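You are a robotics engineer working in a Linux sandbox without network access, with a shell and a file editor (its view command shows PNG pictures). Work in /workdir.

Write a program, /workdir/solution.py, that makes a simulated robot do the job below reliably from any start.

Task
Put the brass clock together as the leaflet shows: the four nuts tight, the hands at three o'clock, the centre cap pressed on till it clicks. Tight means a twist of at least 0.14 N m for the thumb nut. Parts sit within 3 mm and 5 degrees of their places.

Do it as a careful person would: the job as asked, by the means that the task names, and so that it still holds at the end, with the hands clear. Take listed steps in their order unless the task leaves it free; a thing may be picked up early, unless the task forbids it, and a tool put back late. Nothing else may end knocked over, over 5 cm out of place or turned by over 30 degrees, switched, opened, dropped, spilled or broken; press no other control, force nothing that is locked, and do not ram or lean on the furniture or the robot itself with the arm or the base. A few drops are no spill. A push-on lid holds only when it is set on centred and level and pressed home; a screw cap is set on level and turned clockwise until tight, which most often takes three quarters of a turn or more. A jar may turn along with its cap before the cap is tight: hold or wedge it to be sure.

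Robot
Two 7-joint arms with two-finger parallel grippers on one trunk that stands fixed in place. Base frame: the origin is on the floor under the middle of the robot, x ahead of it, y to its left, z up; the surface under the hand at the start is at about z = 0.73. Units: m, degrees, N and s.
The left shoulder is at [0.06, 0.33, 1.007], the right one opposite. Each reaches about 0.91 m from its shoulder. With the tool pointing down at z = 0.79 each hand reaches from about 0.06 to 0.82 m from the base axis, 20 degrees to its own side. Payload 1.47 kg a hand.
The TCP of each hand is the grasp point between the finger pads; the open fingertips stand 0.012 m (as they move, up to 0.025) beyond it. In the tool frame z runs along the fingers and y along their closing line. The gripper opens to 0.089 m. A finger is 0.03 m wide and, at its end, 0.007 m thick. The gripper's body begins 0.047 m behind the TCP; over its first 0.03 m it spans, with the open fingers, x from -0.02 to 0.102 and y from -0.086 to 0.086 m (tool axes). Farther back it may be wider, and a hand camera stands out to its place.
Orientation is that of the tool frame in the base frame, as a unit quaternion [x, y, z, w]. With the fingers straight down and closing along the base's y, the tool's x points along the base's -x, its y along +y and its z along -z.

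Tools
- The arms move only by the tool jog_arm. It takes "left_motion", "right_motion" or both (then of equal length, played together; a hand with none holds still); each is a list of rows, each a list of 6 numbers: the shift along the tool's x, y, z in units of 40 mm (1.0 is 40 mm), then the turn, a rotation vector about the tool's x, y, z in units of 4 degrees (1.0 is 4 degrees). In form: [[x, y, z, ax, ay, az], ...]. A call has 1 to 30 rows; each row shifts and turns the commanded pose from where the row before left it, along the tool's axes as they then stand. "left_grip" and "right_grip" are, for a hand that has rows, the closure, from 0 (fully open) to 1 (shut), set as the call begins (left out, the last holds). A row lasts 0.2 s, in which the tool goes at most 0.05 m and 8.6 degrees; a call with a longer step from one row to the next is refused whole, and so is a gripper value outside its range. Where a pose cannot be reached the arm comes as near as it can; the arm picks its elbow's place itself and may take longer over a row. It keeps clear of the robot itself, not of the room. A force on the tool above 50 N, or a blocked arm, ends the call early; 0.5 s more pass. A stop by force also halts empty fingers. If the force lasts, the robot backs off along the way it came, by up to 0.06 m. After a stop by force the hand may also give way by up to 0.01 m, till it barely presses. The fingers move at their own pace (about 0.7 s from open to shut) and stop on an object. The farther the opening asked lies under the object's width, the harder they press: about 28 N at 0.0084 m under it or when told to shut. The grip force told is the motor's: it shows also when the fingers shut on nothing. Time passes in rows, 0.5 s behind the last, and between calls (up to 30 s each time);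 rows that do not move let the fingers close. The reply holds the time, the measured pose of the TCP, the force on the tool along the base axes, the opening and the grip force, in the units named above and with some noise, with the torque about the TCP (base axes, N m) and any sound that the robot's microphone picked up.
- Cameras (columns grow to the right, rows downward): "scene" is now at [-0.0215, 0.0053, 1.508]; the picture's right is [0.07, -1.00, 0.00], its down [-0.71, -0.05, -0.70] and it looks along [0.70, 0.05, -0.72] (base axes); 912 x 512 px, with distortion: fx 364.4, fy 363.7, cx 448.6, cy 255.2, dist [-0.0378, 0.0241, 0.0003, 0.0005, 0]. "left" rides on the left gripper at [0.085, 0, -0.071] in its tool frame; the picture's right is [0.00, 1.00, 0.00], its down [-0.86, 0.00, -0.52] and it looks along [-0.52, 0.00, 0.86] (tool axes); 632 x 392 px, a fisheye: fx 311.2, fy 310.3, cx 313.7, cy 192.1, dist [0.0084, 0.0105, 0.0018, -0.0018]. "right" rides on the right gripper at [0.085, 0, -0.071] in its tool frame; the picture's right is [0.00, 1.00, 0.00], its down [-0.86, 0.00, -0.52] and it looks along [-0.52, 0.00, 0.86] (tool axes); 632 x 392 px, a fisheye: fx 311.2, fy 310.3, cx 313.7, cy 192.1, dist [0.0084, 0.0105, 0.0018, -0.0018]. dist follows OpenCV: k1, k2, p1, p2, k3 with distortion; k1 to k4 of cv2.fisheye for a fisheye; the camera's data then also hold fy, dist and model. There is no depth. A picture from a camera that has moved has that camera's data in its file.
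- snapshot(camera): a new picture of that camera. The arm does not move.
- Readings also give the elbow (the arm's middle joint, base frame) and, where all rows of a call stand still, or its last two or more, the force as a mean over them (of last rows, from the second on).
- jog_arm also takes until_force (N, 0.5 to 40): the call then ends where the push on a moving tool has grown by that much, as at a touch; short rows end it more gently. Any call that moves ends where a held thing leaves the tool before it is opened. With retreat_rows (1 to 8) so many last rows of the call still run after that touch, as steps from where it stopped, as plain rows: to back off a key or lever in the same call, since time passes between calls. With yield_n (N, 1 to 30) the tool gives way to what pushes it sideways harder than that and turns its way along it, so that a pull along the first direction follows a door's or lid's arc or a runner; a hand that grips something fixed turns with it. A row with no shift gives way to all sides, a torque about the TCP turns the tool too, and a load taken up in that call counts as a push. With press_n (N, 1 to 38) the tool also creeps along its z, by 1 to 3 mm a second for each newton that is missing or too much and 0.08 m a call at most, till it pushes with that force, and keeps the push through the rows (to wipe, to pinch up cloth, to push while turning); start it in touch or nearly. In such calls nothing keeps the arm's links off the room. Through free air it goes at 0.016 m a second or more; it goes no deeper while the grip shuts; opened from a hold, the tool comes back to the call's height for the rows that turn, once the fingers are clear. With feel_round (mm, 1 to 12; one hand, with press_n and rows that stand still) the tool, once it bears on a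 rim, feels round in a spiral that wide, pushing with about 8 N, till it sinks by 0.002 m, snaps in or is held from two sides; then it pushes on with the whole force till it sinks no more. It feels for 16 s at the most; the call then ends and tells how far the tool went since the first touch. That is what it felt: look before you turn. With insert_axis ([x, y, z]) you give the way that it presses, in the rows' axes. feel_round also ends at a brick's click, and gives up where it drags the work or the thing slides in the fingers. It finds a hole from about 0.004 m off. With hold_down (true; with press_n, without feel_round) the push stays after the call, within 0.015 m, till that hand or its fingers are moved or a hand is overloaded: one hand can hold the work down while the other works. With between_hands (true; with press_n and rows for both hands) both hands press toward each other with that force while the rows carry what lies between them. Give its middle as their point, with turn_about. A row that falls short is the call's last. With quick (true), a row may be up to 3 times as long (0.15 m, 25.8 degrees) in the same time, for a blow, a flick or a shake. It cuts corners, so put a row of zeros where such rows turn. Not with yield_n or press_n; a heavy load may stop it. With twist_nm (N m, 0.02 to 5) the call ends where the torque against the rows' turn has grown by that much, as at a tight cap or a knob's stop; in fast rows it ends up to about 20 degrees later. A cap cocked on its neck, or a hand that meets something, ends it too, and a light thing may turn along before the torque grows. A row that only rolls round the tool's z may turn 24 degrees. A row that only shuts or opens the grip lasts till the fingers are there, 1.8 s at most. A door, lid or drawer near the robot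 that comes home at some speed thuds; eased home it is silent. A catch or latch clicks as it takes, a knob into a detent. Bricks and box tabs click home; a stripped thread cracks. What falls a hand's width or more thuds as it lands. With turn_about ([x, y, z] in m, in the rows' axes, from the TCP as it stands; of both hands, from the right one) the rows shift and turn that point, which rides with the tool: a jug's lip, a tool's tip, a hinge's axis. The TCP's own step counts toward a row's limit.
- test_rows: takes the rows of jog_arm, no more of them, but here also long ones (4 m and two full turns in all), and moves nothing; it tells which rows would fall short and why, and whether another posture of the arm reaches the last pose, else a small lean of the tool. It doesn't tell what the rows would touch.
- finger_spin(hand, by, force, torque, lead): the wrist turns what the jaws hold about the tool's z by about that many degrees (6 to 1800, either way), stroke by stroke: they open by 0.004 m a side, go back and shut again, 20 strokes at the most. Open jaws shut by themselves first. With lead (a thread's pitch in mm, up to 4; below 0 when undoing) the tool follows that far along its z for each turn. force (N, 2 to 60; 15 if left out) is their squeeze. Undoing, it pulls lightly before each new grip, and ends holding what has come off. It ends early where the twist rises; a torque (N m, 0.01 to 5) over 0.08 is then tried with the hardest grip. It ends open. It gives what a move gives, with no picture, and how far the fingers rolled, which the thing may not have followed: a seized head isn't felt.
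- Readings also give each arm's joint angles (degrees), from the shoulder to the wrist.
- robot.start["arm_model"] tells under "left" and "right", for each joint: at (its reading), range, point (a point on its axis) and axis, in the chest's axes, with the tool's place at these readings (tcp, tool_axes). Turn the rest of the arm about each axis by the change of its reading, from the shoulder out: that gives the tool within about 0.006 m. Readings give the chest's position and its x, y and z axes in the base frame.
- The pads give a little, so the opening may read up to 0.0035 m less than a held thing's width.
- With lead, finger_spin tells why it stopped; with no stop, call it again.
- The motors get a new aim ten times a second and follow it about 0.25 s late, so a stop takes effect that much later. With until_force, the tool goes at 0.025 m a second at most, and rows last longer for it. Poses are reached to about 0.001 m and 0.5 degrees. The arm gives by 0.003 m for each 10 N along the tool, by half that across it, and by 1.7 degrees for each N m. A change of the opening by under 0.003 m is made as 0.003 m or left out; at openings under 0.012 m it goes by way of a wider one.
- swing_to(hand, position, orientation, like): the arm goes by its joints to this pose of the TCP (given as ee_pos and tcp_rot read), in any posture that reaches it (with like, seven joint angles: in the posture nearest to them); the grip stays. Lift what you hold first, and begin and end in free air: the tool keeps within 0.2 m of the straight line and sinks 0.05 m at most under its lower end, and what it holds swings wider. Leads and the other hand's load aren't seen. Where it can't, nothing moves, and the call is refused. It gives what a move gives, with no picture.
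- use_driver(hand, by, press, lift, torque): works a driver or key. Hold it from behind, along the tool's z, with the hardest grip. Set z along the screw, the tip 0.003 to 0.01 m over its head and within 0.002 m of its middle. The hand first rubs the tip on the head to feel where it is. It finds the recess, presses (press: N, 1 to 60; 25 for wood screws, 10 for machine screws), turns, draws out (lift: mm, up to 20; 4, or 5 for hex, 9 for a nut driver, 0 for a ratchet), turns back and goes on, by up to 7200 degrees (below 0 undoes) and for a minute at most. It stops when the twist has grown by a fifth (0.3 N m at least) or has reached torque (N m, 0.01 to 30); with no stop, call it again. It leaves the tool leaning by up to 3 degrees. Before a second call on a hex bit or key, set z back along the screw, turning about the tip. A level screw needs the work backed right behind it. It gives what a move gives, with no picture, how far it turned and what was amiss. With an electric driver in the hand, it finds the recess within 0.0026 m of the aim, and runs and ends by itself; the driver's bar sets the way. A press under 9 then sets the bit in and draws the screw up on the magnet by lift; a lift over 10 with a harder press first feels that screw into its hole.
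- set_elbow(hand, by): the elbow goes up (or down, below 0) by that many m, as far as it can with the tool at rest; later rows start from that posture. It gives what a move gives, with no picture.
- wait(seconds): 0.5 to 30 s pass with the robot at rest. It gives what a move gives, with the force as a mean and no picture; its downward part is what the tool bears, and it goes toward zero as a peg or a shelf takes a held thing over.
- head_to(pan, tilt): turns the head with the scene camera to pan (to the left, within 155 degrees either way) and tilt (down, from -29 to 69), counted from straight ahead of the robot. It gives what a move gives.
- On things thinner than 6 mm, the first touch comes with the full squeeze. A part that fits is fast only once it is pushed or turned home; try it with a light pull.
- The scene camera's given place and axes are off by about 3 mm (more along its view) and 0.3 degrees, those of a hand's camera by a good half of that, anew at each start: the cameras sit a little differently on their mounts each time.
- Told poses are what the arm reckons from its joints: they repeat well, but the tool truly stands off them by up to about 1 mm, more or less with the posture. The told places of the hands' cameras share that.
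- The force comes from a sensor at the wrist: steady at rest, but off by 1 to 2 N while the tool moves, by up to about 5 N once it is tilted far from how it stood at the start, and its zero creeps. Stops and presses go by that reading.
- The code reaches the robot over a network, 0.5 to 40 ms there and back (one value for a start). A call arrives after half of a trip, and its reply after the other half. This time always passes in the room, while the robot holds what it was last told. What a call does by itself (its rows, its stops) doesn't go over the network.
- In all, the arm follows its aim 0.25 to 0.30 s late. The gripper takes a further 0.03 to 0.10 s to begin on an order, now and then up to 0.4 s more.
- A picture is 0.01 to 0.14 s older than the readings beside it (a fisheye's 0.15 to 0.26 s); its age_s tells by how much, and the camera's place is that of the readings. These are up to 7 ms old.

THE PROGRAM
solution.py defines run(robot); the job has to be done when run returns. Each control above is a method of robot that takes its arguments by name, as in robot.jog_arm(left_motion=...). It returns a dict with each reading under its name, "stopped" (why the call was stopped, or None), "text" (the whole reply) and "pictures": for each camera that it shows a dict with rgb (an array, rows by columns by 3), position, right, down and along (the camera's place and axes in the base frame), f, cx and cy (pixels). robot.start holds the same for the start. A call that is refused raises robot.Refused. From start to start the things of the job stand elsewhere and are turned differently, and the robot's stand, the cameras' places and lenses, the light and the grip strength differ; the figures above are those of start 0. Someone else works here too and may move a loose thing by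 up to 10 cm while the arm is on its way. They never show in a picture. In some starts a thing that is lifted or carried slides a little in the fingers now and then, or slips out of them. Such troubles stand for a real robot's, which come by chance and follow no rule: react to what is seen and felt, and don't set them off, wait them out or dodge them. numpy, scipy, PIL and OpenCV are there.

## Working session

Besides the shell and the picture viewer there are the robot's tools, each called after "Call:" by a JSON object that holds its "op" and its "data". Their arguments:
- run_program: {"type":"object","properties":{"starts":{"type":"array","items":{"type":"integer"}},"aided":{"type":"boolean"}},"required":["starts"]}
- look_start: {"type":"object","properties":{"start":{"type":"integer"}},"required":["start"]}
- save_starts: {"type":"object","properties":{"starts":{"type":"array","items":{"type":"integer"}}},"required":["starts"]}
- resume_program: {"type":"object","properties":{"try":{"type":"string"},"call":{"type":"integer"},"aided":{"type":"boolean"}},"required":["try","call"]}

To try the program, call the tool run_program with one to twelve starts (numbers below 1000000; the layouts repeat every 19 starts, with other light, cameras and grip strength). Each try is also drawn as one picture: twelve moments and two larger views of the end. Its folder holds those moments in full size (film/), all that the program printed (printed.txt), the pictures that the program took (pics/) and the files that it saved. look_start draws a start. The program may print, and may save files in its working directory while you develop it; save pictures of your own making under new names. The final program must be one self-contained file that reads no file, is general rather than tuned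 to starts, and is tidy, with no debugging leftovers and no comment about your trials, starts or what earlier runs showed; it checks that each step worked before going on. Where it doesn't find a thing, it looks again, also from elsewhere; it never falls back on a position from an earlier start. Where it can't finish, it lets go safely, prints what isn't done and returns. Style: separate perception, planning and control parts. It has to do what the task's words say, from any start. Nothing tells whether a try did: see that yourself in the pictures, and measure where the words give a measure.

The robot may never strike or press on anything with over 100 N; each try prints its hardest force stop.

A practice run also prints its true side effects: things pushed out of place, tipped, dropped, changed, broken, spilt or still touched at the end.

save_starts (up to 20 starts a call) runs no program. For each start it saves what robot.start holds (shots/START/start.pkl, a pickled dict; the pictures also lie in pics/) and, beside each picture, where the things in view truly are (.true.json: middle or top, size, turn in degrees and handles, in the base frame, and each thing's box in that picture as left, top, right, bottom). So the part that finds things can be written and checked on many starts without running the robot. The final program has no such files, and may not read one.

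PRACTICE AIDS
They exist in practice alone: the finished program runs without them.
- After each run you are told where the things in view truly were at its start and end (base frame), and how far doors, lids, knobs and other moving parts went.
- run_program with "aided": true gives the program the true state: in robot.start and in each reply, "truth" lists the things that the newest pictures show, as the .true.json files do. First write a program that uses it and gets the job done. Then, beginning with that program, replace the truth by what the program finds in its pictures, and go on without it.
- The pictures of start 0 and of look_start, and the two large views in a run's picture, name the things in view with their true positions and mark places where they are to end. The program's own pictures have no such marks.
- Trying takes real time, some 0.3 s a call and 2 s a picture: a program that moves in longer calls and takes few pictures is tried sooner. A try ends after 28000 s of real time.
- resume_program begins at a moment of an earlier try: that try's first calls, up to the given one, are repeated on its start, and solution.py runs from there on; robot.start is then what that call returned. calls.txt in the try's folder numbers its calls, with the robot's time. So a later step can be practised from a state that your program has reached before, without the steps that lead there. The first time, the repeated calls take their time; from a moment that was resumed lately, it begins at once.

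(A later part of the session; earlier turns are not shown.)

Call:
{"op": "run_program", "data": {"starts": [100,101,102,103,104,105,106,107,108,109,110,111]}}

```text
start 100: the program ran to its end; ended at 1684 s after 777 calls; force stops 0; side effects: none; picture: runs/028_start100/film.png
truly, at the start (base frame, m): clock back plate middle [0.711, 0.042, 0.783], turned -81.0 degrees; spring barrel middle [0.708, 0.431, 0.767], turned -61.0 degrees; escape wheel middle [0.67, 0.307, 0.767], turned -61.0 degrees; clock anchor middle [0.628, 0.383, 0.767], turned -61.0 degrees; large clock wheel middle [0.754, 0.348, 0.767], turned -61.0 degrees; medium clock wheel middle [0.795, 0.273, 0.767], turned -61.0 degrees; hour wheel middle [0.709, 0.237, 0.752], turned -61.0 degrees; clock pillar middle [0.655, -0.126, 0.767], turned -96.0 degrees; clock pillar middle [0.651, -0.171, 0.767], turned -96.0 degrees; clock pillar middle [0.646, -0.216, 0.767], turned -96.0 degrees; clock pillar middle [0.641, -0.26, 0.767], turned -96.0 degrees; hour hand middle [0.616, -0.307, 0.748], turned -96.0 degrees; minute hand middle [0.619, -0.348, 0.748], turned -96.0 degrees; clock front plate middle [0.78, -0.134, 0.752], turned -90.0 degrees; clock dial middle [0.83, -0.307, 0.739], turned -102.0 degrees; thumb nut middle [0.598, -0.12, 0.75], turned -96.0 degrees
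truly, at the end (base frame, m): clock back plate middle [0.615, 0.019, 0.783], turned -89.0 degrees; spring barrel middle [0.576, 0.036, 0.769], turned -99.0 degrees; escape wheel middle [0.641, 0.01, 0.769], turned -94.0 degrees; clock anchor middle [0.649, 0.039, 0.769], turned -103.0 degrees; large clock wheel middle [0.608, 0.019, 0.769], turned -93.0 degrees; medium clock wheel middle [0.621, -0.01, 0.769], turned -4.0 degrees; hour wheel middle [0.608, 0.019, 0.803], turned -23.0 degrees; clock pillar middle [0.669, 0.079, 0.769], turned -80.0 degrees; clock pillar middle [0.672, -0.038, 0.769], turned -81.0 degrees; clock pillar middle [0.544, 0.075, 0.769], turned -68.0 degrees; clock pillar middle [0.547, -0.04, 0.769], turned -83.0 degrees; hour hand middle [0.608, 0.004, 0.815], turned -179.0 degrees; minute hand middle [0.63, 0.02, 0.823], turned -89.0 degrees; clock front plate middle [0.616, 0.02, 0.796], turned -88.0 degrees; clock dial middle [0.608, 0.02, 0.8], turned -88.0 degrees; thumb nut middle [0.668, 0.079, 0.801], turned -107.0 degrees
Setback: the cap is not where it was
The clock is together.

start 101: the program ran to its end; ended at 2245 s after 1009 calls; force stops 0; side effects: none; picture: runs/028_start101/film.png
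truly, at the start (base frame, m): clock back plate middle [0.698, 0.059, 0.783], turned -92.0 degrees; spring barrel middle [0.799, 0.407, 0.767], turned -116.0 degrees; escape wheel middle [0.676, 0.367, 0.767], turned -116.0 degrees; clock anchor middle [0.715, 0.445, 0.767], turned -116.0 degrees; large clock wheel middle [0.758, 0.322, 0.767], turned -116.0 degrees; medium clock wheel middle [0.72, 0.245, 0.767], turned -116.0 degrees; hour wheel middle [0.641, 0.295, 0.752], turned -116.0 degrees; clock pillar middle [0.637, -0.098, 0.767], turned -90.0 degrees; clock pillar middle [0.637, -0.143, 0.767], turned -90.0 degrees; clock pillar middle [0.637, -0.188, 0.767], turned -90.0 degrees; clock pillar middle [0.637, -0.233, 0.767], turned -90.0 degrees; hour hand middle [0.616, -0.282, 0.748], turned -90.0 degrees; minute hand middle [0.623, -0.323, 0.748], turned -90.0 degrees; clock front plate middle [0.778, -0.132, 0.752], turned -80.0 degrees; clock dial middle [0.834, -0.34, 0.739], turned -144.0 degrees; thumb nut middle [0.579, -0.098, 0.75], turned -90.0 degrees
truly, at the end (base frame, m): clock back plate middle [0.611, 0.02, 0.783], turned -89.0 degrees; spring barrel middle [0.573, 0.036, 0.769], turned -144.0 degrees; escape wheel middle [0.637, 0.011, 0.769], turned -141.0 degrees; clock anchor middle [0.645, 0.04, 0.769], turned -103.0 degrees; large clock wheel middle [0.603, 0.019, 0.769], turned -143.0 degrees; medium clock wheel middle [0.617, -0.01, 0.769], turned -153.0 degrees; hour wheel middle [0.603, 0.02, 0.803], turned -63.0 degrees; clock pillar middle [0.664, 0.079, 0.769], turned -97.0 degrees; clock pillar middle [0.667, -0.037, 0.769], turned -82.0 degrees; clock pillar middle [0.54, 0.076, 0.769], turned -65.0 degrees; clock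 pillar middle [0.543, -0.04, 0.769], turned -81.0 degrees; hour hand middle [0.604, 0.005, 0.815], turned -178.0 degrees; minute hand middle [0.625, 0.021, 0.823], turned -88.0 degrees; clock front plate middle [0.611, 0.02, 0.796], turned -89.0 degrees; clock dial middle [0.604, 0.02, 0.8], turned -88.0 degrees; thumb nut middle [0.664, 0.079, 0.801], turned -91.0 degrees
Setback: what the left hand held has slipped out
Setback: the anchor is not where it was
Setback: the anchor is not where it was
Setback: what the left hand held has slipped out
Setback: the anchor is not where it was
The clock is together.

start 102: the program ran to its end; ended at 1647 s after 748 calls; force stops 0; side effects: none; picture: runs/028_start102/film.png
truly, at the start (base frame, m): clock back plate middle [0.73, 0.059, 0.783], turned -107.0 degrees; spring barrel middle [0.693, 0.422, 0.767], turned -92.0 degrees; escape wheel middle [0.597, 0.335, 0.767], turned -92.0 degrees; clock anchor middle [0.6, 0.422, 0.767], turned -92.0 degrees; large clock wheel middle [0.69, 0.327, 0.767], turned -92.0 degrees; medium clock wheel middle [0.687, 0.242, 0.767], turned -92.0 degrees; hour wheel middle [0.594, 0.255, 0.752], turned -92.0 degrees; clock pillar middle [0.63, -0.104, 0.767], turned -83.0 degrees; clock pillar middle [0.635, -0.149, 0.767], turned -83.0 degrees; clock pillar middle [0.641, -0.194, 0.767], turned -83.0 degrees; clock pillar middle [0.646, -0.238, 0.767], turned -83.0 degrees; hour hand middle [0.632, -0.289, 0.748], turned -83.0 degrees; minute hand middle [0.643, -0.329, 0.748], turned -83.0 degrees; clock front plate middle [0.784, -0.12, 0.752], turned -89.0 degrees; clock dial middle [0.815, -0.263, 0.739], turned -87.0 degrees; thumb nut middle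 [0.572, -0.111, 0.75], turned -83.0 degrees
truly, at the end (base frame, m): clock back plate middle [0.614, 0.016, 0.783], turned -90.0 degrees; spring barrel middle [0.576, 0.034, 0.769], turned -137.0 degrees; escape wheel middle [0.64, 0.007, 0.769], turned -105.0 degrees; clock anchor middle [0.649, 0.035, 0.769], turned -107.0 degrees; large clock wheel middle [0.607, 0.016, 0.769], turned -120.0 degrees; medium clock wheel middle [0.619, -0.014, 0.769], turned -136.0 degrees; hour wheel middle [0.607, 0.016, 0.803], turned -45.0 degrees; clock pillar middle [0.669, 0.074, 0.769], turned -61.0 degrees; clock pillar middle [0.669, -0.042, 0.769], turned -80.0 degrees; clock pillar middle [0.545, 0.074, 0.769], turned -47.0 degrees; clock pillar middle [0.545, -0.042, 0.769], turned -61.0 degrees; hour hand middle [0.607, 0.001, 0.815], turned 180.0 degrees; minute hand middle [0.628, 0.017, 0.823], turned -89.0 degrees; clock front plate middle [0.614, 0.016, 0.796], turned -90.0 degrees; clock dial middle [0.607, 0.017, 0.8], turned -90.0 degrees; thumb nut middle [0.669, 0.074, 0.801], turned -79.0 degrees
The clock is together.

start 103: the program ran to its end; ended at 1594 s after 736 calls; force stops 0; side effects: none; picture: runs/028_start103/film.png
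truly, at the start (base frame, m): clock back plate middle [0.742, 0.081, 0.783], turned -86.0 degrees; spring barrel middle [0.718, 0.425, 0.767], turned -88.0 degrees; escape wheel middle [0.628, 0.332, 0.767], turned -88.0 degrees; clock anchor middle [0.626, 0.419, 0.767], turned -88.0 degrees; large clock wheel middle [0.721, 0.33, 0.767], turned -88.0 degrees; medium clock wheel middle [0.724, 0.245, 0.767], turned -88.0 degrees; hour wheel middle [0.63, 0.252, 0.752], turned -88.0 degrees; clock pillar middle [0.655, -0.088, 0.767], turned -89.0 degrees; clock pillar middle [0.656, -0.133, 0.767], turned -89.0 degrees; clock pillar middle [0.657, -0.178, 0.767], turned -89.0 degrees; clock pillar middle [0.657, -0.223, 0.767], turned -89.0 degrees; hour hand middle [0.638, -0.273, 0.748], turned -89.0 degrees; minute hand middle [0.645, -0.314, 0.748], turned -89.0 degrees; clock front plate middle [0.8, -0.137, 0.752], turned -87.0 degrees; clock dial middle [0.764, -0.301, 0.739], turned -101.0 degrees; thumb nut middle [0.597, -0.089, 0.75], turned -89.0 degrees
truly, at the end (base frame, m): clock back plate middle [0.615, 0.029, 0.783], turned -88.0 degrees; spring barrel middle [0.576, 0.045, 0.769], turned -118.0 degrees; escape wheel middle [0.642, 0.02, 0.769], turned -118.0 degrees; clock anchor middle [0.649, 0.05, 0.769], turned -103.0 degrees; large clock wheel middle [0.608, 0.028, 0.769], turned -117.0 degrees; medium clock wheel middle [0.621, -0.001, 0.769], turned -116.0 degrees; hour wheel middle [0.608, 0.029, 0.803], turned -26.0 degrees; clock pillar middle [0.667, 0.088, 0.769], turned -96.0 degrees; clock pillar middle [0.672, -0.027, 0.769], turned -77.0 degrees; clock pillar middle [0.544, 0.083, 0.769], turned -65.0 degrees; clock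 pillar middle [0.548, -0.032, 0.769], turned -77.0 degrees; hour hand middle [0.609, 0.014, 0.815], turned -177.0 degrees; minute hand middle [0.63, 0.03, 0.823], turned -87.0 degrees; clock front plate middle [0.616, 0.029, 0.796], turned -88.0 degrees; clock dial middle [0.608, 0.029, 0.8], turned -87.0 degrees; thumb nut middle [0.667, 0.089, 0.801], turned -91.0 degrees
The clock is together.

start 104: the program ran to its end; ended at 1752 s after 800 calls; force stops 0; side effects: none; picture: runs/028_start104/film.png
truly, at the start (base frame, m): clock back plate middle [0.701, 0.041, 0.783], turned -94.0 degrees; spring barrel middle [0.667, 0.406, 0.767], turned -83.0 degrees; escape wheel middle [0.587, 0.305, 0.767], turned -83.0 degrees; clock anchor middle [0.575, 0.391, 0.767], turned -83.0 degrees; large clock wheel middle [0.679, 0.312, 0.767], turned -83.0 degrees; medium clock wheel middle [0.69, 0.228, 0.767], turned -83.0 degrees; hour wheel middle [0.597, 0.226, 0.752], turned -83.0 degrees; clock pillar middle [0.656, -0.098, 0.767], turned -87.0 degrees; clock pillar middle [0.658, -0.143, 0.767], turned -87.0 degrees; clock pillar middle [0.661, -0.188, 0.767], turned -87.0 degrees; clock pillar middle [0.663, -0.233, 0.767], turned -87.0 degrees; hour hand middle [0.646, -0.283, 0.748], turned -87.0 degrees; minute hand middle [0.654, -0.323, 0.748], turned -87.0 degrees; clock front plate middle [0.819, -0.139, 0.752], turned -86.0 degrees; clock dial middle [0.772, -0.312, 0.739], turned -97.0 degrees; thumb nut middle [0.598, -0.101, 0.75], turned -87.0 degrees
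truly, at the end (base frame, m): clock back plate middle [0.611, 0.018, 0.783], turned -88.0 degrees; spring barrel middle [0.573, 0.034, 0.769], turned -119.0 degrees; escape wheel middle [0.638, 0.009, 0.769], turned -101.0 degrees; clock anchor middle [0.646, 0.038, 0.769], turned -105.0 degrees; large clock wheel middle [0.604, 0.018, 0.769], turned -98.0 degrees; medium clock wheel middle [0.617, -0.012, 0.769], turned -115.0 degrees; hour wheel middle [0.604, 0.018, 0.803], turned -22.0 degrees; clock pillar middle [0.664, 0.077, 0.769], turned -78.0 degrees; clock pillar middle [0.668, -0.039, 0.769], turned -78.0 degrees; clock pillar middle [0.541, 0.074, 0.769], turned -61.0 degrees; clock pillar middle [0.544, -0.041, 0.769], turned -60.0 degrees; hour hand middle [0.605, 0.003, 0.815], turned -178.0 degrees; minute hand middle [0.625, 0.019, 0.823], turned -89.0 degrees; clock front plate middle [0.612, 0.018, 0.796], turned -88.0 degrees; clock dial middle [0.604, 0.019, 0.8], turned -88.0 degrees; thumb nut middle [0.664, 0.077, 0.801], turned -92.0 degrees
Setback: what the left hand held has slipped out
Setback: what the right hand held has slipped out
Setback: the dial is not where it was
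The clock is together.

start 105: the program ran to its end; ended at 2051 s after 929 calls; force stops 0; side effects: none; picture: runs/028_start105/film.png
truly, at the start (base frame, m): clock back plate middle [0.735, 0.058, 0.783], turned -106.0 degrees; spring barrel middle [0.831, 0.396, 0.767], turned -122.0 degrees; escape wheel middle [0.704, 0.369, 0.767], turned -122.0 degrees; clock anchor middle [0.751, 0.443, 0.767], turned -122.0 degrees; large clock wheel middle [0.781, 0.315, 0.767], turned -122.0 degrees; medium clock wheel middle [0.735, 0.243, 0.767], turned -122.0 degrees; hour wheel middle [0.662, 0.301, 0.752], turned -122.0 degrees; clock pillar middle [0.653, -0.142, 0.767], turned -94.0 degrees; clock pillar middle [0.651, -0.187, 0.767], turned -94.0 degrees; clock pillar middle [0.648, -0.232, 0.767], turned -94.0 degrees; clock pillar middle [0.645, -0.277, 0.767], turned -94.0 degrees; hour hand middle [0.622, -0.325, 0.748], turned -94.0 degrees; minute hand middle [0.626, -0.366, 0.748], turned -94.0 degrees; clock front plate middle [0.789, -0.124, 0.752], turned -92.0 degrees; clock dial middle [0.762, -0.296, 0.739], turned -77.0 degrees; thumb nut middle [0.595, -0.139, 0.75], turned -94.0 degrees
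truly, at the end (base frame, m): clock back plate middle [0.622, 0.003, 0.783], turned -86.0 degrees; spring barrel middle [0.582, 0.017, 0.769], turned -141.0 degrees; escape wheel middle [0.649, -0.004, 0.769], turned -136.0 degrees; clock anchor middle [0.655, 0.024, 0.769], turned -101.0 degrees; large clock wheel middle [0.615, 0.002, 0.769], turned -139.0 degrees; medium clock wheel middle [0.629, -0.027, 0.769], turned -154.0 degrees; hour wheel middle [0.614, 0.003, 0.803], turned -62.0 degrees; clock pillar middle [0.672, 0.065, 0.769], turned -79.0 degrees; clock pillar middle [0.681, -0.051, 0.769], turned -94.0 degrees; clock pillar middle [0.548, 0.055, 0.769], turned -135.0 degrees; clock pillar middle [0.557, -0.06, 0.769], turned -78.0 degrees; hour hand middle [0.615, -0.013, 0.815], turned -175.0 degrees; minute hand middle [0.635, 0.004, 0.823], turned -85.0 degrees; clock front plate middle [0.622, 0.003, 0.796], turned -85.0 degrees; clock dial middle [0.614, 0.002, 0.8], turned -85.0 degrees; thumb nut middle [0.672, 0.065, 0.801], turned 44.0 degrees
Setback: what the right hand held has slipped out
Setback: the pillar 3 is not where it was
Setback: the pillar 3 is not where it was
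The clock is together.

start 106: the program ran to its end; ended at 1581 s after 724 calls; force stops 0; side effects: none; picture: runs/028_start106/film.png
truly, at the start (base frame, m): clock back plate middle [0.712, 0.041, 0.783], turned -99.0 degrees; spring barrel middle [0.699, 0.412, 0.767], turned -85.0 degrees; escape wheel middle [0.615, 0.313, 0.767], turned -85.0 degrees; clock anchor middle [0.606, 0.4, 0.767], turned -85.0 degrees; large clock wheel middle [0.708, 0.317, 0.767], turned -85.0 degrees; medium clock wheel middle [0.716, 0.233, 0.767], turned -85.0 degrees; hour wheel middle [0.622, 0.234, 0.752], turned -85.0 degrees; clock pillar middle [0.643, -0.114, 0.767], turned -91.0 degrees; clock pillar middle [0.642, -0.159, 0.767], turned -91.0 degrees; clock pillar middle [0.642, -0.204, 0.767], turned -91.0 degrees; clock pillar middle [0.641, -0.249, 0.767], turned -91.0 degrees; hour hand middle [0.62, -0.298, 0.748], turned -91.0 degrees; minute hand middle [0.626, -0.339, 0.748], turned -91.0 degrees; clock front plate middle [0.824, -0.141, 0.752], turned -84.0 degrees; clock dial middle [0.766, -0.311, 0.739], turned -74.0 degrees; thumb nut middle [0.585, -0.113, 0.75], turned -91.0 degrees
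truly, at the end (base frame, m): clock back plate middle [0.621, 0.002, 0.783], turned -90.0 degrees; spring barrel middle [0.582, 0.02, 0.769], turned -120.0 degrees; escape wheel middle [0.646, -0.007, 0.769], turned -119.0 degrees; clock anchor middle [0.655, 0.022, 0.769], turned -106.0 degrees; large clock wheel middle [0.613, 0.002, 0.769], turned -120.0 degrees; medium clock wheel middle [0.626, -0.028, 0.769], turned -118.0 degrees; hour wheel middle [0.613, 0.002, 0.803], turned -28.0 degrees; clock pillar middle [0.675, 0.061, 0.769], turned -78.0 degrees; clock pillar middle [0.675, -0.056, 0.769], turned -77.0 degrees; clock pillar middle [0.551, 0.061, 0.769], turned -66.0 degrees; clock pillar middle [0.551, -0.056, 0.769], turned -80.0 degrees; hour hand middle [0.614, -0.013, 0.815], turned -180.0 degrees; minute hand middle [0.634, 0.003, 0.823], turned -90.0 degrees; clock front plate middle [0.621, 0.002, 0.796], turned -90.0 degrees; clock dial middle [0.613, 0.002, 0.8], turned -90.0 degrees; thumb nut middle [0.675, 0.061, 0.801], turned -93.0 degrees
The clock is together.

start 107: the program ran to its end; ended at 1647 s after 744 calls; force stops 0; side effects: none; picture: runs/028_start107/film.png
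truly, at the start (base frame, m): clock back plate middle [0.799, 0.042, 0.783], turned -76.0 degrees; spring barrel middle [0.719, 0.403, 0.767], turned -86.0 degrees; escape wheel middle [0.633, 0.306, 0.767], turned -86.0 degrees; clock anchor middle [0.627, 0.393, 0.767], turned -86.0 degrees; large clock wheel middle [0.726, 0.308, 0.767], turned -86.0 degrees; medium clock wheel middle [0.732, 0.223, 0.767], turned -86.0 degrees; hour wheel middle [0.639, 0.227, 0.752], turned -86.0 degrees; clock pillar middle [0.645, -0.084, 0.767], turned -89.0 degrees; clock pillar middle [0.646, -0.129, 0.767], turned -89.0 degrees; clock pillar middle [0.646, -0.174, 0.767], turned -89.0 degrees; clock pillar middle [0.647, -0.219, 0.767], turned -89.0 degrees; hour hand middle [0.628, -0.269, 0.748], turned -89.0 degrees; minute hand middle [0.635, -0.309, 0.748], turned -89.0 degrees; clock front plate middle [0.776, -0.145, 0.752], turned -86.0 degrees; clock dial middle [0.859, -0.295, 0.739], turned -84.0 degrees; thumb nut middle [0.587, -0.085, 0.75], turned -89.0 degrees
truly, at the end (base frame, m): clock back plate middle [0.611, 0.026, 0.783], turned -88.0 degrees; spring barrel middle [0.572, 0.042, 0.769], turned -118.0 degrees; escape wheel middle [0.637, 0.017, 0.769], turned -118.0 degrees; clock anchor middle [0.645, 0.046, 0.769], turned -102.0 degrees; large clock wheel middle [0.603, 0.025, 0.769], turned -118.0 degrees; medium clock wheel middle [0.617, -0.004, 0.769], turned -113.0 degrees; hour wheel middle [0.603, 0.025, 0.803], turned -20.0 degrees; clock pillar middle [0.664, 0.085, 0.769], turned -95.0 degrees; clock pillar middle [0.667, -0.03, 0.769], turned -79.0 degrees; clock pillar middle [0.54, 0.081, 0.769], turned -64.0 degrees; clock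 pillar middle [0.543, -0.035, 0.769], turned -79.0 degrees; hour hand middle [0.604, 0.011, 0.815], turned -178.0 degrees; minute hand middle [0.625, 0.026, 0.823], turned -89.0 degrees; clock front plate middle [0.61, 0.025, 0.796], turned -88.0 degrees; clock dial middle [0.603, 0.025, 0.8], turned -88.0 degrees; thumb nut middle [0.663, 0.085, 0.801], turned -76.0 degrees
The clock is together.

start 108: the program ran to its end; ended at 1579 s after 710 calls; force stops 0; side effects: none; picture: runs/028_start108/film.png
truly, at the start (base frame, m): clock back plate middle [0.8, 0.061, 0.783], turned -102.0 degrees; spring barrel middle [0.758, 0.388, 0.767], turned -93.0 degrees; escape wheel middle [0.661, 0.303, 0.767], turned -93.0 degrees; clock anchor middle [0.665, 0.389, 0.767], turned -93.0 degrees; large clock wheel middle [0.753, 0.293, 0.767], turned -93.0 degrees; medium clock wheel middle [0.749, 0.208, 0.767], turned -93.0 degrees; hour wheel middle [0.657, 0.223, 0.752], turned -93.0 degrees; clock pillar middle [0.639, -0.123, 0.767], turned -92.0 degrees; clock pillar middle [0.638, -0.168, 0.767], turned -92.0 degrees; clock pillar middle [0.636, -0.213, 0.767], turned -92.0 degrees; clock pillar middle [0.634, -0.258, 0.767], turned -92.0 degrees; hour hand middle [0.613, -0.306, 0.748], turned -92.0 degrees; minute hand middle [0.618, -0.347, 0.748], turned -92.0 degrees; clock front plate middle [0.827, -0.143, 0.752], turned -94.0 degrees; clock dial middle [0.781, -0.341, 0.739], turned -115.0 degrees; thumb nut middle [0.581, -0.121, 0.75], turned -92.0 degrees
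truly, at the end (base frame, m): clock back plate middle [0.622, 0.001, 0.783], turned -92.0 degrees; spring barrel middle [0.584, 0.02, 0.769], turned -142.0 degrees; escape wheel middle [0.648, -0.009, 0.769], turned -122.0 degrees; clock anchor middle [0.658, 0.019, 0.769], turned -108.0 degrees; large clock wheel middle [0.615, 0.002, 0.769], turned -122.0 degrees; medium clock wheel middle [0.626, -0.029, 0.769], turned -136.0 degrees; hour wheel middle [0.614, 0.001, 0.803], turned -47.0 degrees; clock pillar middle [0.678, 0.057, 0.769], turned -82.0 degrees; clock pillar middle [0.675, -0.059, 0.769], turned -82.0 degrees; clock pillar middle [0.555, 0.061, 0.769], turned -67.0 degrees; clock pillar middle [0.551, -0.055, 0.769], turned -82.0 degrees; hour hand middle [0.615, -0.014, 0.815], turned 178.0 degrees; minute hand middle [0.636, 0.001, 0.823], turned -91.0 degrees; clock front plate middle [0.622, 0.001, 0.796], turned -92.0 degrees; clock dial middle [0.615, 0.001, 0.8], turned -91.0 degrees; thumb nut middle [0.678, 0.057, 0.801], turned -78.0 degrees
The clock is together.

start 109: the program ran to its end; ended at 1667 s after 852 calls; force stops 0; side effects: none; picture: runs/028_start109/film.png
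truly, at the start (base frame, m): clock back plate middle [0.713, 0.075, 0.783], turned -86.0 degrees; spring barrel middle [0.775, 0.424, 0.767], turned -77.0 degrees; escape wheel middle [0.705, 0.315, 0.767], turned -77.0 degrees; clock anchor middle [0.685, 0.4, 0.767], turned -77.0 degrees; large clock wheel middle [0.797, 0.331, 0.767], turned -77.0 degrees; medium clock wheel middle [0.816, 0.249, 0.767], turned -77.0 degrees; hour wheel middle [0.723, 0.237, 0.752], turned -77.0 degrees; clock pillar middle [0.662, -0.141, 0.767], turned -94.0 degrees; clock pillar middle [0.658, -0.186, 0.767], turned -94.0 degrees; clock pillar middle [0.655, -0.23, 0.767], turned -94.0 degrees; clock pillar middle [0.652, -0.275, 0.767], turned -94.0 degrees; hour hand middle [0.628, -0.323, 0.748], turned -94.0 degrees; minute hand middle [0.631, -0.364, 0.748], turned -94.0 degrees; clock front plate middle [0.822, -0.132, 0.752], turned -93.0 degrees; clock dial middle [0.768, -0.306, 0.739], turned -102.0 degrees; thumb nut middle [0.604, -0.136, 0.75], turned -94.0 degrees
truly, at the end (base frame, m): clock back plate middle [0.614, 0.021, 0.783], turned -86.0 degrees; spring barrel middle [0.574, 0.035, 0.769], turned -116.0 degrees; escape wheel middle [0.64, 0.013, 0.769], turned -94.0 degrees; clock anchor middle [0.647, 0.042, 0.769], turned -102.0 degrees; large clock wheel middle [0.606, 0.02, 0.769], turned -96.0 degrees; medium clock wheel middle [0.62, -0.009, 0.769], turned -139.0 degrees; hour wheel middle [0.606, 0.02, 0.805], turned -18.0 degrees; clock pillar middle [0.664, 0.082, 0.769], turned -79.0 degrees; clock pillar middle [0.672, -0.034, 0.769], turned -79.0 degrees; clock pillar middle [0.54, 0.074, 0.769], turned -63.0 degrees; clock pillar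 middle [0.548, -0.042, 0.769], turned -79.0 degrees; hour hand middle [0.607, 0.005, 0.817], turned -176.0 degrees; minute hand middle [0.628, 0.022, 0.824], turned -86.0 degrees; clock front plate middle [0.614, 0.021, 0.797], turned -86.0 degrees; clock dial middle [0.606, 0.021, 0.801], turned -86.0 degrees; thumb nut middle [0.664, 0.082, 0.802], turned 102.0 degrees
Setback: what the left hand held has slipped out
Setback: what the left hand held has slipped out
Setback: what the right hand held has slipped out
Setback: what the right hand held has slipped out
The clock is together.

start 110: the program ran to its end; ended at 1631 s after 731 calls; force stops 0; side effects: none; picture: runs/028_start110/film.png
truly, at the start (base frame, m): clock back plate middle [0.793, 0.053, 0.783], turned -89.0 degrees; spring barrel middle [0.753, 0.381, 0.767], turned -112.0 degrees; escape wheel middle [0.633, 0.334, 0.767], turned -112.0 degrees; clock anchor middle [0.666, 0.414, 0.767], turned -112.0 degrees; large clock wheel middle [0.717, 0.294, 0.767], turned -112.0 degrees; medium clock wheel middle [0.684, 0.215, 0.767], turned -112.0 degrees; hour wheel middle [0.602, 0.26, 0.752], turned -112.0 degrees; clock pillar middle [0.639, -0.084, 0.767], turned -93.0 degrees; clock pillar middle [0.636, -0.129, 0.767], turned -93.0 degrees; clock pillar middle [0.634, -0.174, 0.767], turned -93.0 degrees; clock pillar middle [0.632, -0.219, 0.767], turned -93.0 degrees; hour hand middle [0.61, -0.267, 0.748], turned -93.0 degrees; minute hand middle [0.614, -0.309, 0.748], turned -93.0 degrees; clock front plate middle [0.827, -0.14, 0.752], turned -88.0 degrees; clock dial middle [0.876, -0.31, 0.739], turned -87.0 degrees; thumb nut middle [0.581, -0.082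, 0.75], turned -93.0 degrees
truly, at the end (base frame, m): clock back plate middle [0.61, 0.034, 0.783], turned -86.0 degrees; spring barrel middle [0.57, 0.049, 0.769], turned -145.0 degrees; escape wheel middle [0.636, 0.026, 0.769], turned -143.0 degrees; clock anchor middle [0.643, 0.056, 0.769], turned -103.0 degrees; large clock wheel middle [0.602, 0.034, 0.769], turned -135.0 degrees; medium clock wheel middle [0.617, 0.004, 0.769], turned -148.0 degrees; hour wheel middle [0.602, 0.034, 0.803], turned -62.0 degrees; clock pillar middle [0.66, 0.096, 0.769], turned -94.0 degrees; clock pillar middle [0.668, -0.02, 0.769], turned -73.0 degrees; clock pillar middle [0.537, 0.087, 0.769], turned -63.0 degrees; clock pillar middle [0.545, -0.028, 0.769], turned -75.0 degrees; hour hand middle [0.604, 0.018, 0.815], turned -176.0 degrees; minute hand middle [0.624, 0.035, 0.823], turned -87.0 degrees; clock front plate middle [0.61, 0.034, 0.796], turned -86.0 degrees; clock dial middle [0.603, 0.033, 0.8], turned -86.0 degrees; thumb nut middle [0.661, 0.096, 0.801], turned -106.0 degrees
The clock is together.

start 111: the program ran to its end; ended at 1575 s after 720 calls; force stops 0; side effects: none; picture: runs/028_start111/film.png
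truly, at the start (base frame, m): clock back plate middle [0.724, 0.06, 0.783], turned -108.0 degrees; spring barrel middle [0.748, 0.444, 0.767], turned -58.0 degrees; escape wheel middle [0.717, 0.319, 0.767], turned -58.0 degrees; clock anchor middle [0.671, 0.392, 0.767], turned -58.0 degrees; large clock wheel middle [0.799, 0.364, 0.767], turned -58.0 degrees; medium clock wheel middle [0.844, 0.292, 0.767], turned -58.0 degrees; hour wheel middle [0.759, 0.251, 0.752], turned -58.0 degrees; clock pillar middle [0.647, -0.095, 0.767], turned -88.0 degrees; clock pillar middle [0.649, -0.14, 0.767], turned -88.0 degrees; clock pillar middle [0.65, -0.185, 0.767], turned -88.0 degrees; clock pillar middle [0.652, -0.23, 0.767], turned -88.0 degrees; hour hand middle [0.633, -0.279, 0.748], turned -88.0 degrees; minute hand middle [0.641, -0.32, 0.748], turned -88.0 degrees; clock front plate middle [0.788, -0.146, 0.752], turned -93.0 degrees; clock dial middle [0.763, -0.336, 0.739], turned -98.0 degrees; thumb nut middle [0.589, -0.097, 0.75], turned -88.0 degrees
truly, at the end (base frame, m): clock back plate middle [0.614, 0.019, 0.783], turned -91.0 degrees; spring barrel middle [0.576, 0.038, 0.769], turned -93.0 degrees; escape wheel middle [0.64, 0.009, 0.769], turned -79.0 degrees; clock anchor middle [0.65, 0.038, 0.769], turned -107.0 degrees; large clock wheel middle [0.607, 0.02, 0.769], turned -94.0 degrees; medium clock wheel middle [0.619, -0.011, 0.769], turned -139.0 degrees; hour wheel middle [0.607, 0.019, 0.803], turned -1.0 degrees; clock pillar middle [0.67, 0.076, 0.769], turned -61.0 degrees; clock pillar middle [0.667, -0.04, 0.769], turned -80.0 degrees; clock pillar middle [0.546, 0.079, 0.769], turned -68.0 degrees; clock pillar middle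 [0.544, -0.037, 0.769], turned -80.0 degrees; hour hand middle [0.607, 0.004, 0.815], turned 179.0 degrees; minute hand middle [0.628, 0.019, 0.823], turned -91.0 degrees; clock front plate middle [0.615, 0.019, 0.796], turned -91.0 degrees; clock dial middle [0.607, 0.019, 0.8], turned -91.0 degrees; thumb nut middle [0.67, 0.076, 0.801], turned -79.0 degrees
The clock is together.
```

```bash
cd /workdir; ls runs | tail -14; grep -n "SETBACK\|LOST\|FEEL\|SWUNG\|SOUND\|CRASH" runs/028_start*/notes.txt | sed 's/runs.028_//; s/.notes.txt//' | cut -c1-170
```

```text
026_start29
027_start29
028_start100
028_start101
028_start102
028_start103
028_start104
028_start105
028_start106
028_start107
028_start108
028_start109
028_start110
028_start111
start100:14:c38 v7 SETBACK the cap is not where it was
start100:106:c323 v53   FEEL [-1.42 -1.13 -0.71] [0.60 0.10 -0.80]
start100:241:c688 v107   FEEL [0.12 -1.25 0.23] [0.20 -0.20 0.10]
start100:275:c768 v120   SOUND heard: snap
start101:27:c94 v14   SOUND heard: thud
start101:28:c94 v14 SETBACK what the left hand held has slipped out
start101:29:c95 v14 LOST anchor (637.60 82.34 851.33 yaw -105.28 tilt 0.2)
start101:38:c151 v27 SETBACK the anchor is not where it was
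start101:40:c178 v33   SWUNG left [-2.50 -6.70 -1.40 118.60 0.10 68.20 -4.10] (499.60 360.10 1002.10 yaw 0.00 tilt 180.0)
start101:41:c179 v33   SWUNG left [30.10 -32.60 -42.90 147.00 -46.00 28.40 33.40] (501.80 429.20 1001.90 yaw -167.34 tilt 145.0)
start101:43:c185 v34   SWUNG left [-2.60 -6.70 -1.20 118.50 -0.30 68.20 -3.70] (499.90 359.90 1002.00 yaw 0.00 tilt 180.0)
start101:44:c186 v34   SWUNG left [-39.70 15.90 36.40 94.60 -9.70 72.80 -62.50] (598.10 407.10 1001.40 yaw 0.00 tilt 180.0)
start101:46:c198 v37   SWUNG left [-2.60 -6.50 -1.10 118.40 -0.30 68.20 -3.50] (500.20 359.40 1001.30 yaw 0.00 tilt 180.0)
start101:47:c199 v37   SWUNG left [-67.70 32.60 75.80 93.40 -32.20 79.60 -84.00] (594.80 418.50 1002.40 yaw 0.00 tilt 180.0)
start101:53:c218 v39 SETBACK the anchor is not where it was
start101:55:c245 v45   SWUNG left [-2.00 -6.70 -1.90 118.50 -0.10 68.10 -4.00] (499.70 359.70 1001.80 yaw 0.00 tilt 180.0)
start101:56:c246 v45   SWUNG left [12.90 -24.70 -32.60 146.00 -31.00 22.20 22.70] (504.20 479.70 1001.80 yaw -161.46 tilt 145.0)
start101:58:c252 v46   SWUNG left [-3.80 -6.80 -0.20 118.80 0.10 67.90 -4.10] (499.50 360.30 1001.70 yaw 0.00 tilt 180.0)
start101:59:c253 v46   SWUNG left [-39.40 17.80 29.90 90.90 -9.10 73.80 -63.20] (599.20 466.30 1002.50 yaw 0.00 tilt 180.0)
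start101:61:c265 v49   SWUNG left [-2.30 -6.60 -1.50 118.50 -0.40 68.00 -3.70] (500.20 360.30 1001.50 yaw 0.00 tilt 180.0)
start101:62:c266 v49   SWUNG left [-70.50 36.10 75.30 89.60 -35.20 81.60 -90.30] (595.60 477.40 1002.30 yaw 0.00 tilt 180.0)
start101:67:c278 v51 SETBACK what the left hand held has slipped out
start101:68:c279 v51 LOST anchor (597.95 494.90 772.79 yaw 149.10 tilt 100.8)
start101:70:c288 v53 SETBACK the anchor is not where it was
start101:71:c293 v53   SWUNG left [-3.40 -6.80 -0.40 118.60 -0.10 68.00 -3.70] (500.40 359.80 1002.30 yaw 0.00 tilt 180.0)
start101:72:c294 v53   SWUNG left [-28.30 -15.40 63.50 132.90 -29.90 22.60 63.30] (509.60 40.00 1001.40 yaw 180.00 tilt 138.0)
start101:168:c583 v105   FEEL [-3.91 0.58 -1.37] [1.30 2.00 -0.50]
start101:183:c618 v111   FEEL [-0.66 -1.05 -0.21] [0.30 1.10 0.30]
start101:326:c1000 v167   SOUND heard: snap
start102:112:c312 v52   FEEL [-1.27 -1.12 -0.44] [1.20 0.70 -0.20]
start102:127:c347 v58   FEEL [0.46 -0.81 -0.39] [0.20 0.30 -0.50]
start102:234:c637 v100   FEEL [0.38 -0.72 0.01] [-0.40 -0.30 -0.80]
start102:249:c672 v106   FEEL [-0.04 -0.60 -0.29] [-0.20 0.20 -0.30]
start102:272:c724 v114   SOUND heard: snap
start103:112:c312 v52   FEEL [-0.88 -1.33 -0.25] [-0.70 0.20 -0.20]
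start103:235:c646 v101   FEEL [-0.58 -0.92 -0.21] [0.00 0.20 0.20]
start103:268:c727 v114   SOUND heard: snap
start104:16:c40 v7 SETBACK what the left hand held has slipped out
start104:17:c41 v7 LOST cap (580.07 140.96 741.79 yaw 30.11 tilt 0.1)
start104:72:c213 v37   FEEL [-0.13 0.15 1.64] [0.50 -0.30 0.20]
start104:131:c366 v63   FEEL [-0.12 -0.61 -0.76] [-1.00 -0.60 -0.10]
start104:149:c408 v70   FEEL [-0.94 -0.64 -0.69] [-1.00 0.30 -2.40]
start104:215:c585 v93 SETBACK what the right hand held has slipped out
start104:216:c587 v93 LOST dial (772.03 -312.56 848.75 yaw -7.24 tilt 0.1)
start104:218:c592 v95 SETBACK the dial is not where it was
start104:219:c610 v98   SWUNG right [-5.20 -6.80 1.30 118.50 -0.10 68.10 -4.00] (499.90 -359.70 1002.30 yaw 0.00 tilt 180.0)
start104:220:c611 v98   SWUNG right [-3.20 -0.60 4.50 131.30 -7.40 7.50 8.30] (640.30 -311.90 1001.60 yaw 180.00 tilt 138.0)
start104:244:c675 v109   FEEL [-0.21 0.22 -0.33] [1.30 -0.40 -0.30]
start104:259:c712 v115   FEEL [-0.14 -1.43 0.66] [-1.10 0.40 0.10]
start104:292:c791 v128   SOUND heard: snap
start105:67:c197 v32   FEEL [0.18 -0.11 1.71] [0.00 -0.60 0.00]
start105:109:c307 v50   SOUND heard: thud
start105:110:c307 v50 SETBACK what the right hand held has slipped out
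start105:111:c309 v50 LOST pillar 3 (611.55 -146.39 853.28 yaw 3.39 tilt 0.1)
start105:113:c330 v55   SWUNG right [-4.30 -6.60 0.30 118.50 0.20 68.20 -4.10] (499.90 -360.40 1001.60 yaw 0.00 tilt 180.0)
start105:114:c331 v55   SWUNG right [58.60 32.40 -56.80 81.80 27.10 80.20 53.00] (615.90 -152.30 1002.20 yaw 0.00 tilt 180.0)
start105:122:c368 v63 SETBACK the pillar 3 is not where it was
start105:131:c423 v75 SETBACK the pillar 3 is not where it was
start105:133:c444 v79   SWUNG right [-1.40 -6.70 -2.40 118.50 -0.30 68.10 -3.60] (500.20 -360.10 1002.50 yaw 0.00 tilt 180.0)
start105:134:c445 v79   SWUNG right [12.80 51.50 -53.20 47.90 38.90 94.20 55.00] (709.10 -438.40 1002.00 yaw 0.00 tilt 180.0)
start105:159:c522 v95   FEEL [-0.96 -0.99 -1.20] [0.00 -0.10 -0.50]
start105:177:c564 v102   FEEL [1.14 -0.52 -0.60] [-0.30 -0.50 -2.90]
start105:276:c837 v140   FEEL [0.26 -1.05 -0.03] [1.10 0.20 -0.10]
start105:311:c921 v153   SOUND heard: snap
start106:112:c316 v52   FEEL [0.40 0.80 -0.50] [0.00 -0.10 0.50]
start106:232:c636 v99   FEEL [0.21 -1.09 1.13] [0.00 -0.40 0.50]
start106:266:c715 v112   SOUND heard: snap
start107:114:c314 v52   FEEL [-2.79 1.73 -1.03] [-0.40 -0.10 0.00]
start107:147:c400 v66   FEEL [0.12 -0.79 -1.14] [1.90 6.30 -0.10]
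start107:230:c623 v97   FEEL [0.79 2.00 0.71] [-1.80 -0.70 0.60]
start107:275:c735 v115   SOUND heard: snap
start108:259:c701 v110   SOUND heard: snap
start109:27:c89 v14 SETBACK what the left hand held has slipped out
start109:28:c90 v14 LOST anchor (685.20 402.20 831.65 yaw -73.69 tilt 0.3)
start109:30:c112 v19   SWUNG left [-2.20 -6.60 -1.60 118.50 -0.20 68.20 -3.80] (500.00 359.70 1001.30 yaw 0.00 tilt 180.0)
start109:31:c113 v19   SWUNG left [-28.70 38.50 38.20 64.10 -22.80 84.50 -58.10] (688.40 395.90 1001.70 yaw 0.00 tilt 180.0)
start109:159:c468 v80 SETBACK what the left hand held has slipped out
start109:160:c469 v80 LOST nut 1 (620.05 -81.48 758.51 yaw 40.65)
start109:178:c527 v88 SETBACK what the right hand held has slipped out
start109:179:c529 v88 LOST nut 2 (600.38 -179.91 774.54 yaw -4.20 tilt 0.1)
start109:211:c623 v101 SETBACK what the right hand held has slipped out
start109:212:c625 v101 LOST nut 4 (594.08 -270.81 840.74 yaw -4.18 tilt 0.2)
start109:259:c758 v122   FEEL [0.56 -1.26 2.30] [-0.90 1.00 0.10]
start109:295:c843 v135   SOUND heard: snap
start109:297:c844 v135   SOUND heard: pop
start110:90:c256 v42   FEEL [0.52 0.35 -0.47] [1.20 0.30 -0.20]
start110:116:c322 v53   FEEL [-0.11 -1.25 -0.27] [-0.10 -0.10 -0.20]
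start110:226:c613 v95   FEEL [-0.65 1.28 33.14] [0.60 0.20 -0.20]
start110:271:c722 v113   SOUND heard: snap
start111:111:c311 v52   FEEL [-1.13 -0.10 -0.06] [-0.20 -0.40 -0.30]
start111:219:c599 v94   FEEL [-0.40 0.26 0.46] [0.40 -1.10 0.50]
start111:264:c711 v112   SOUND heard: snap
```

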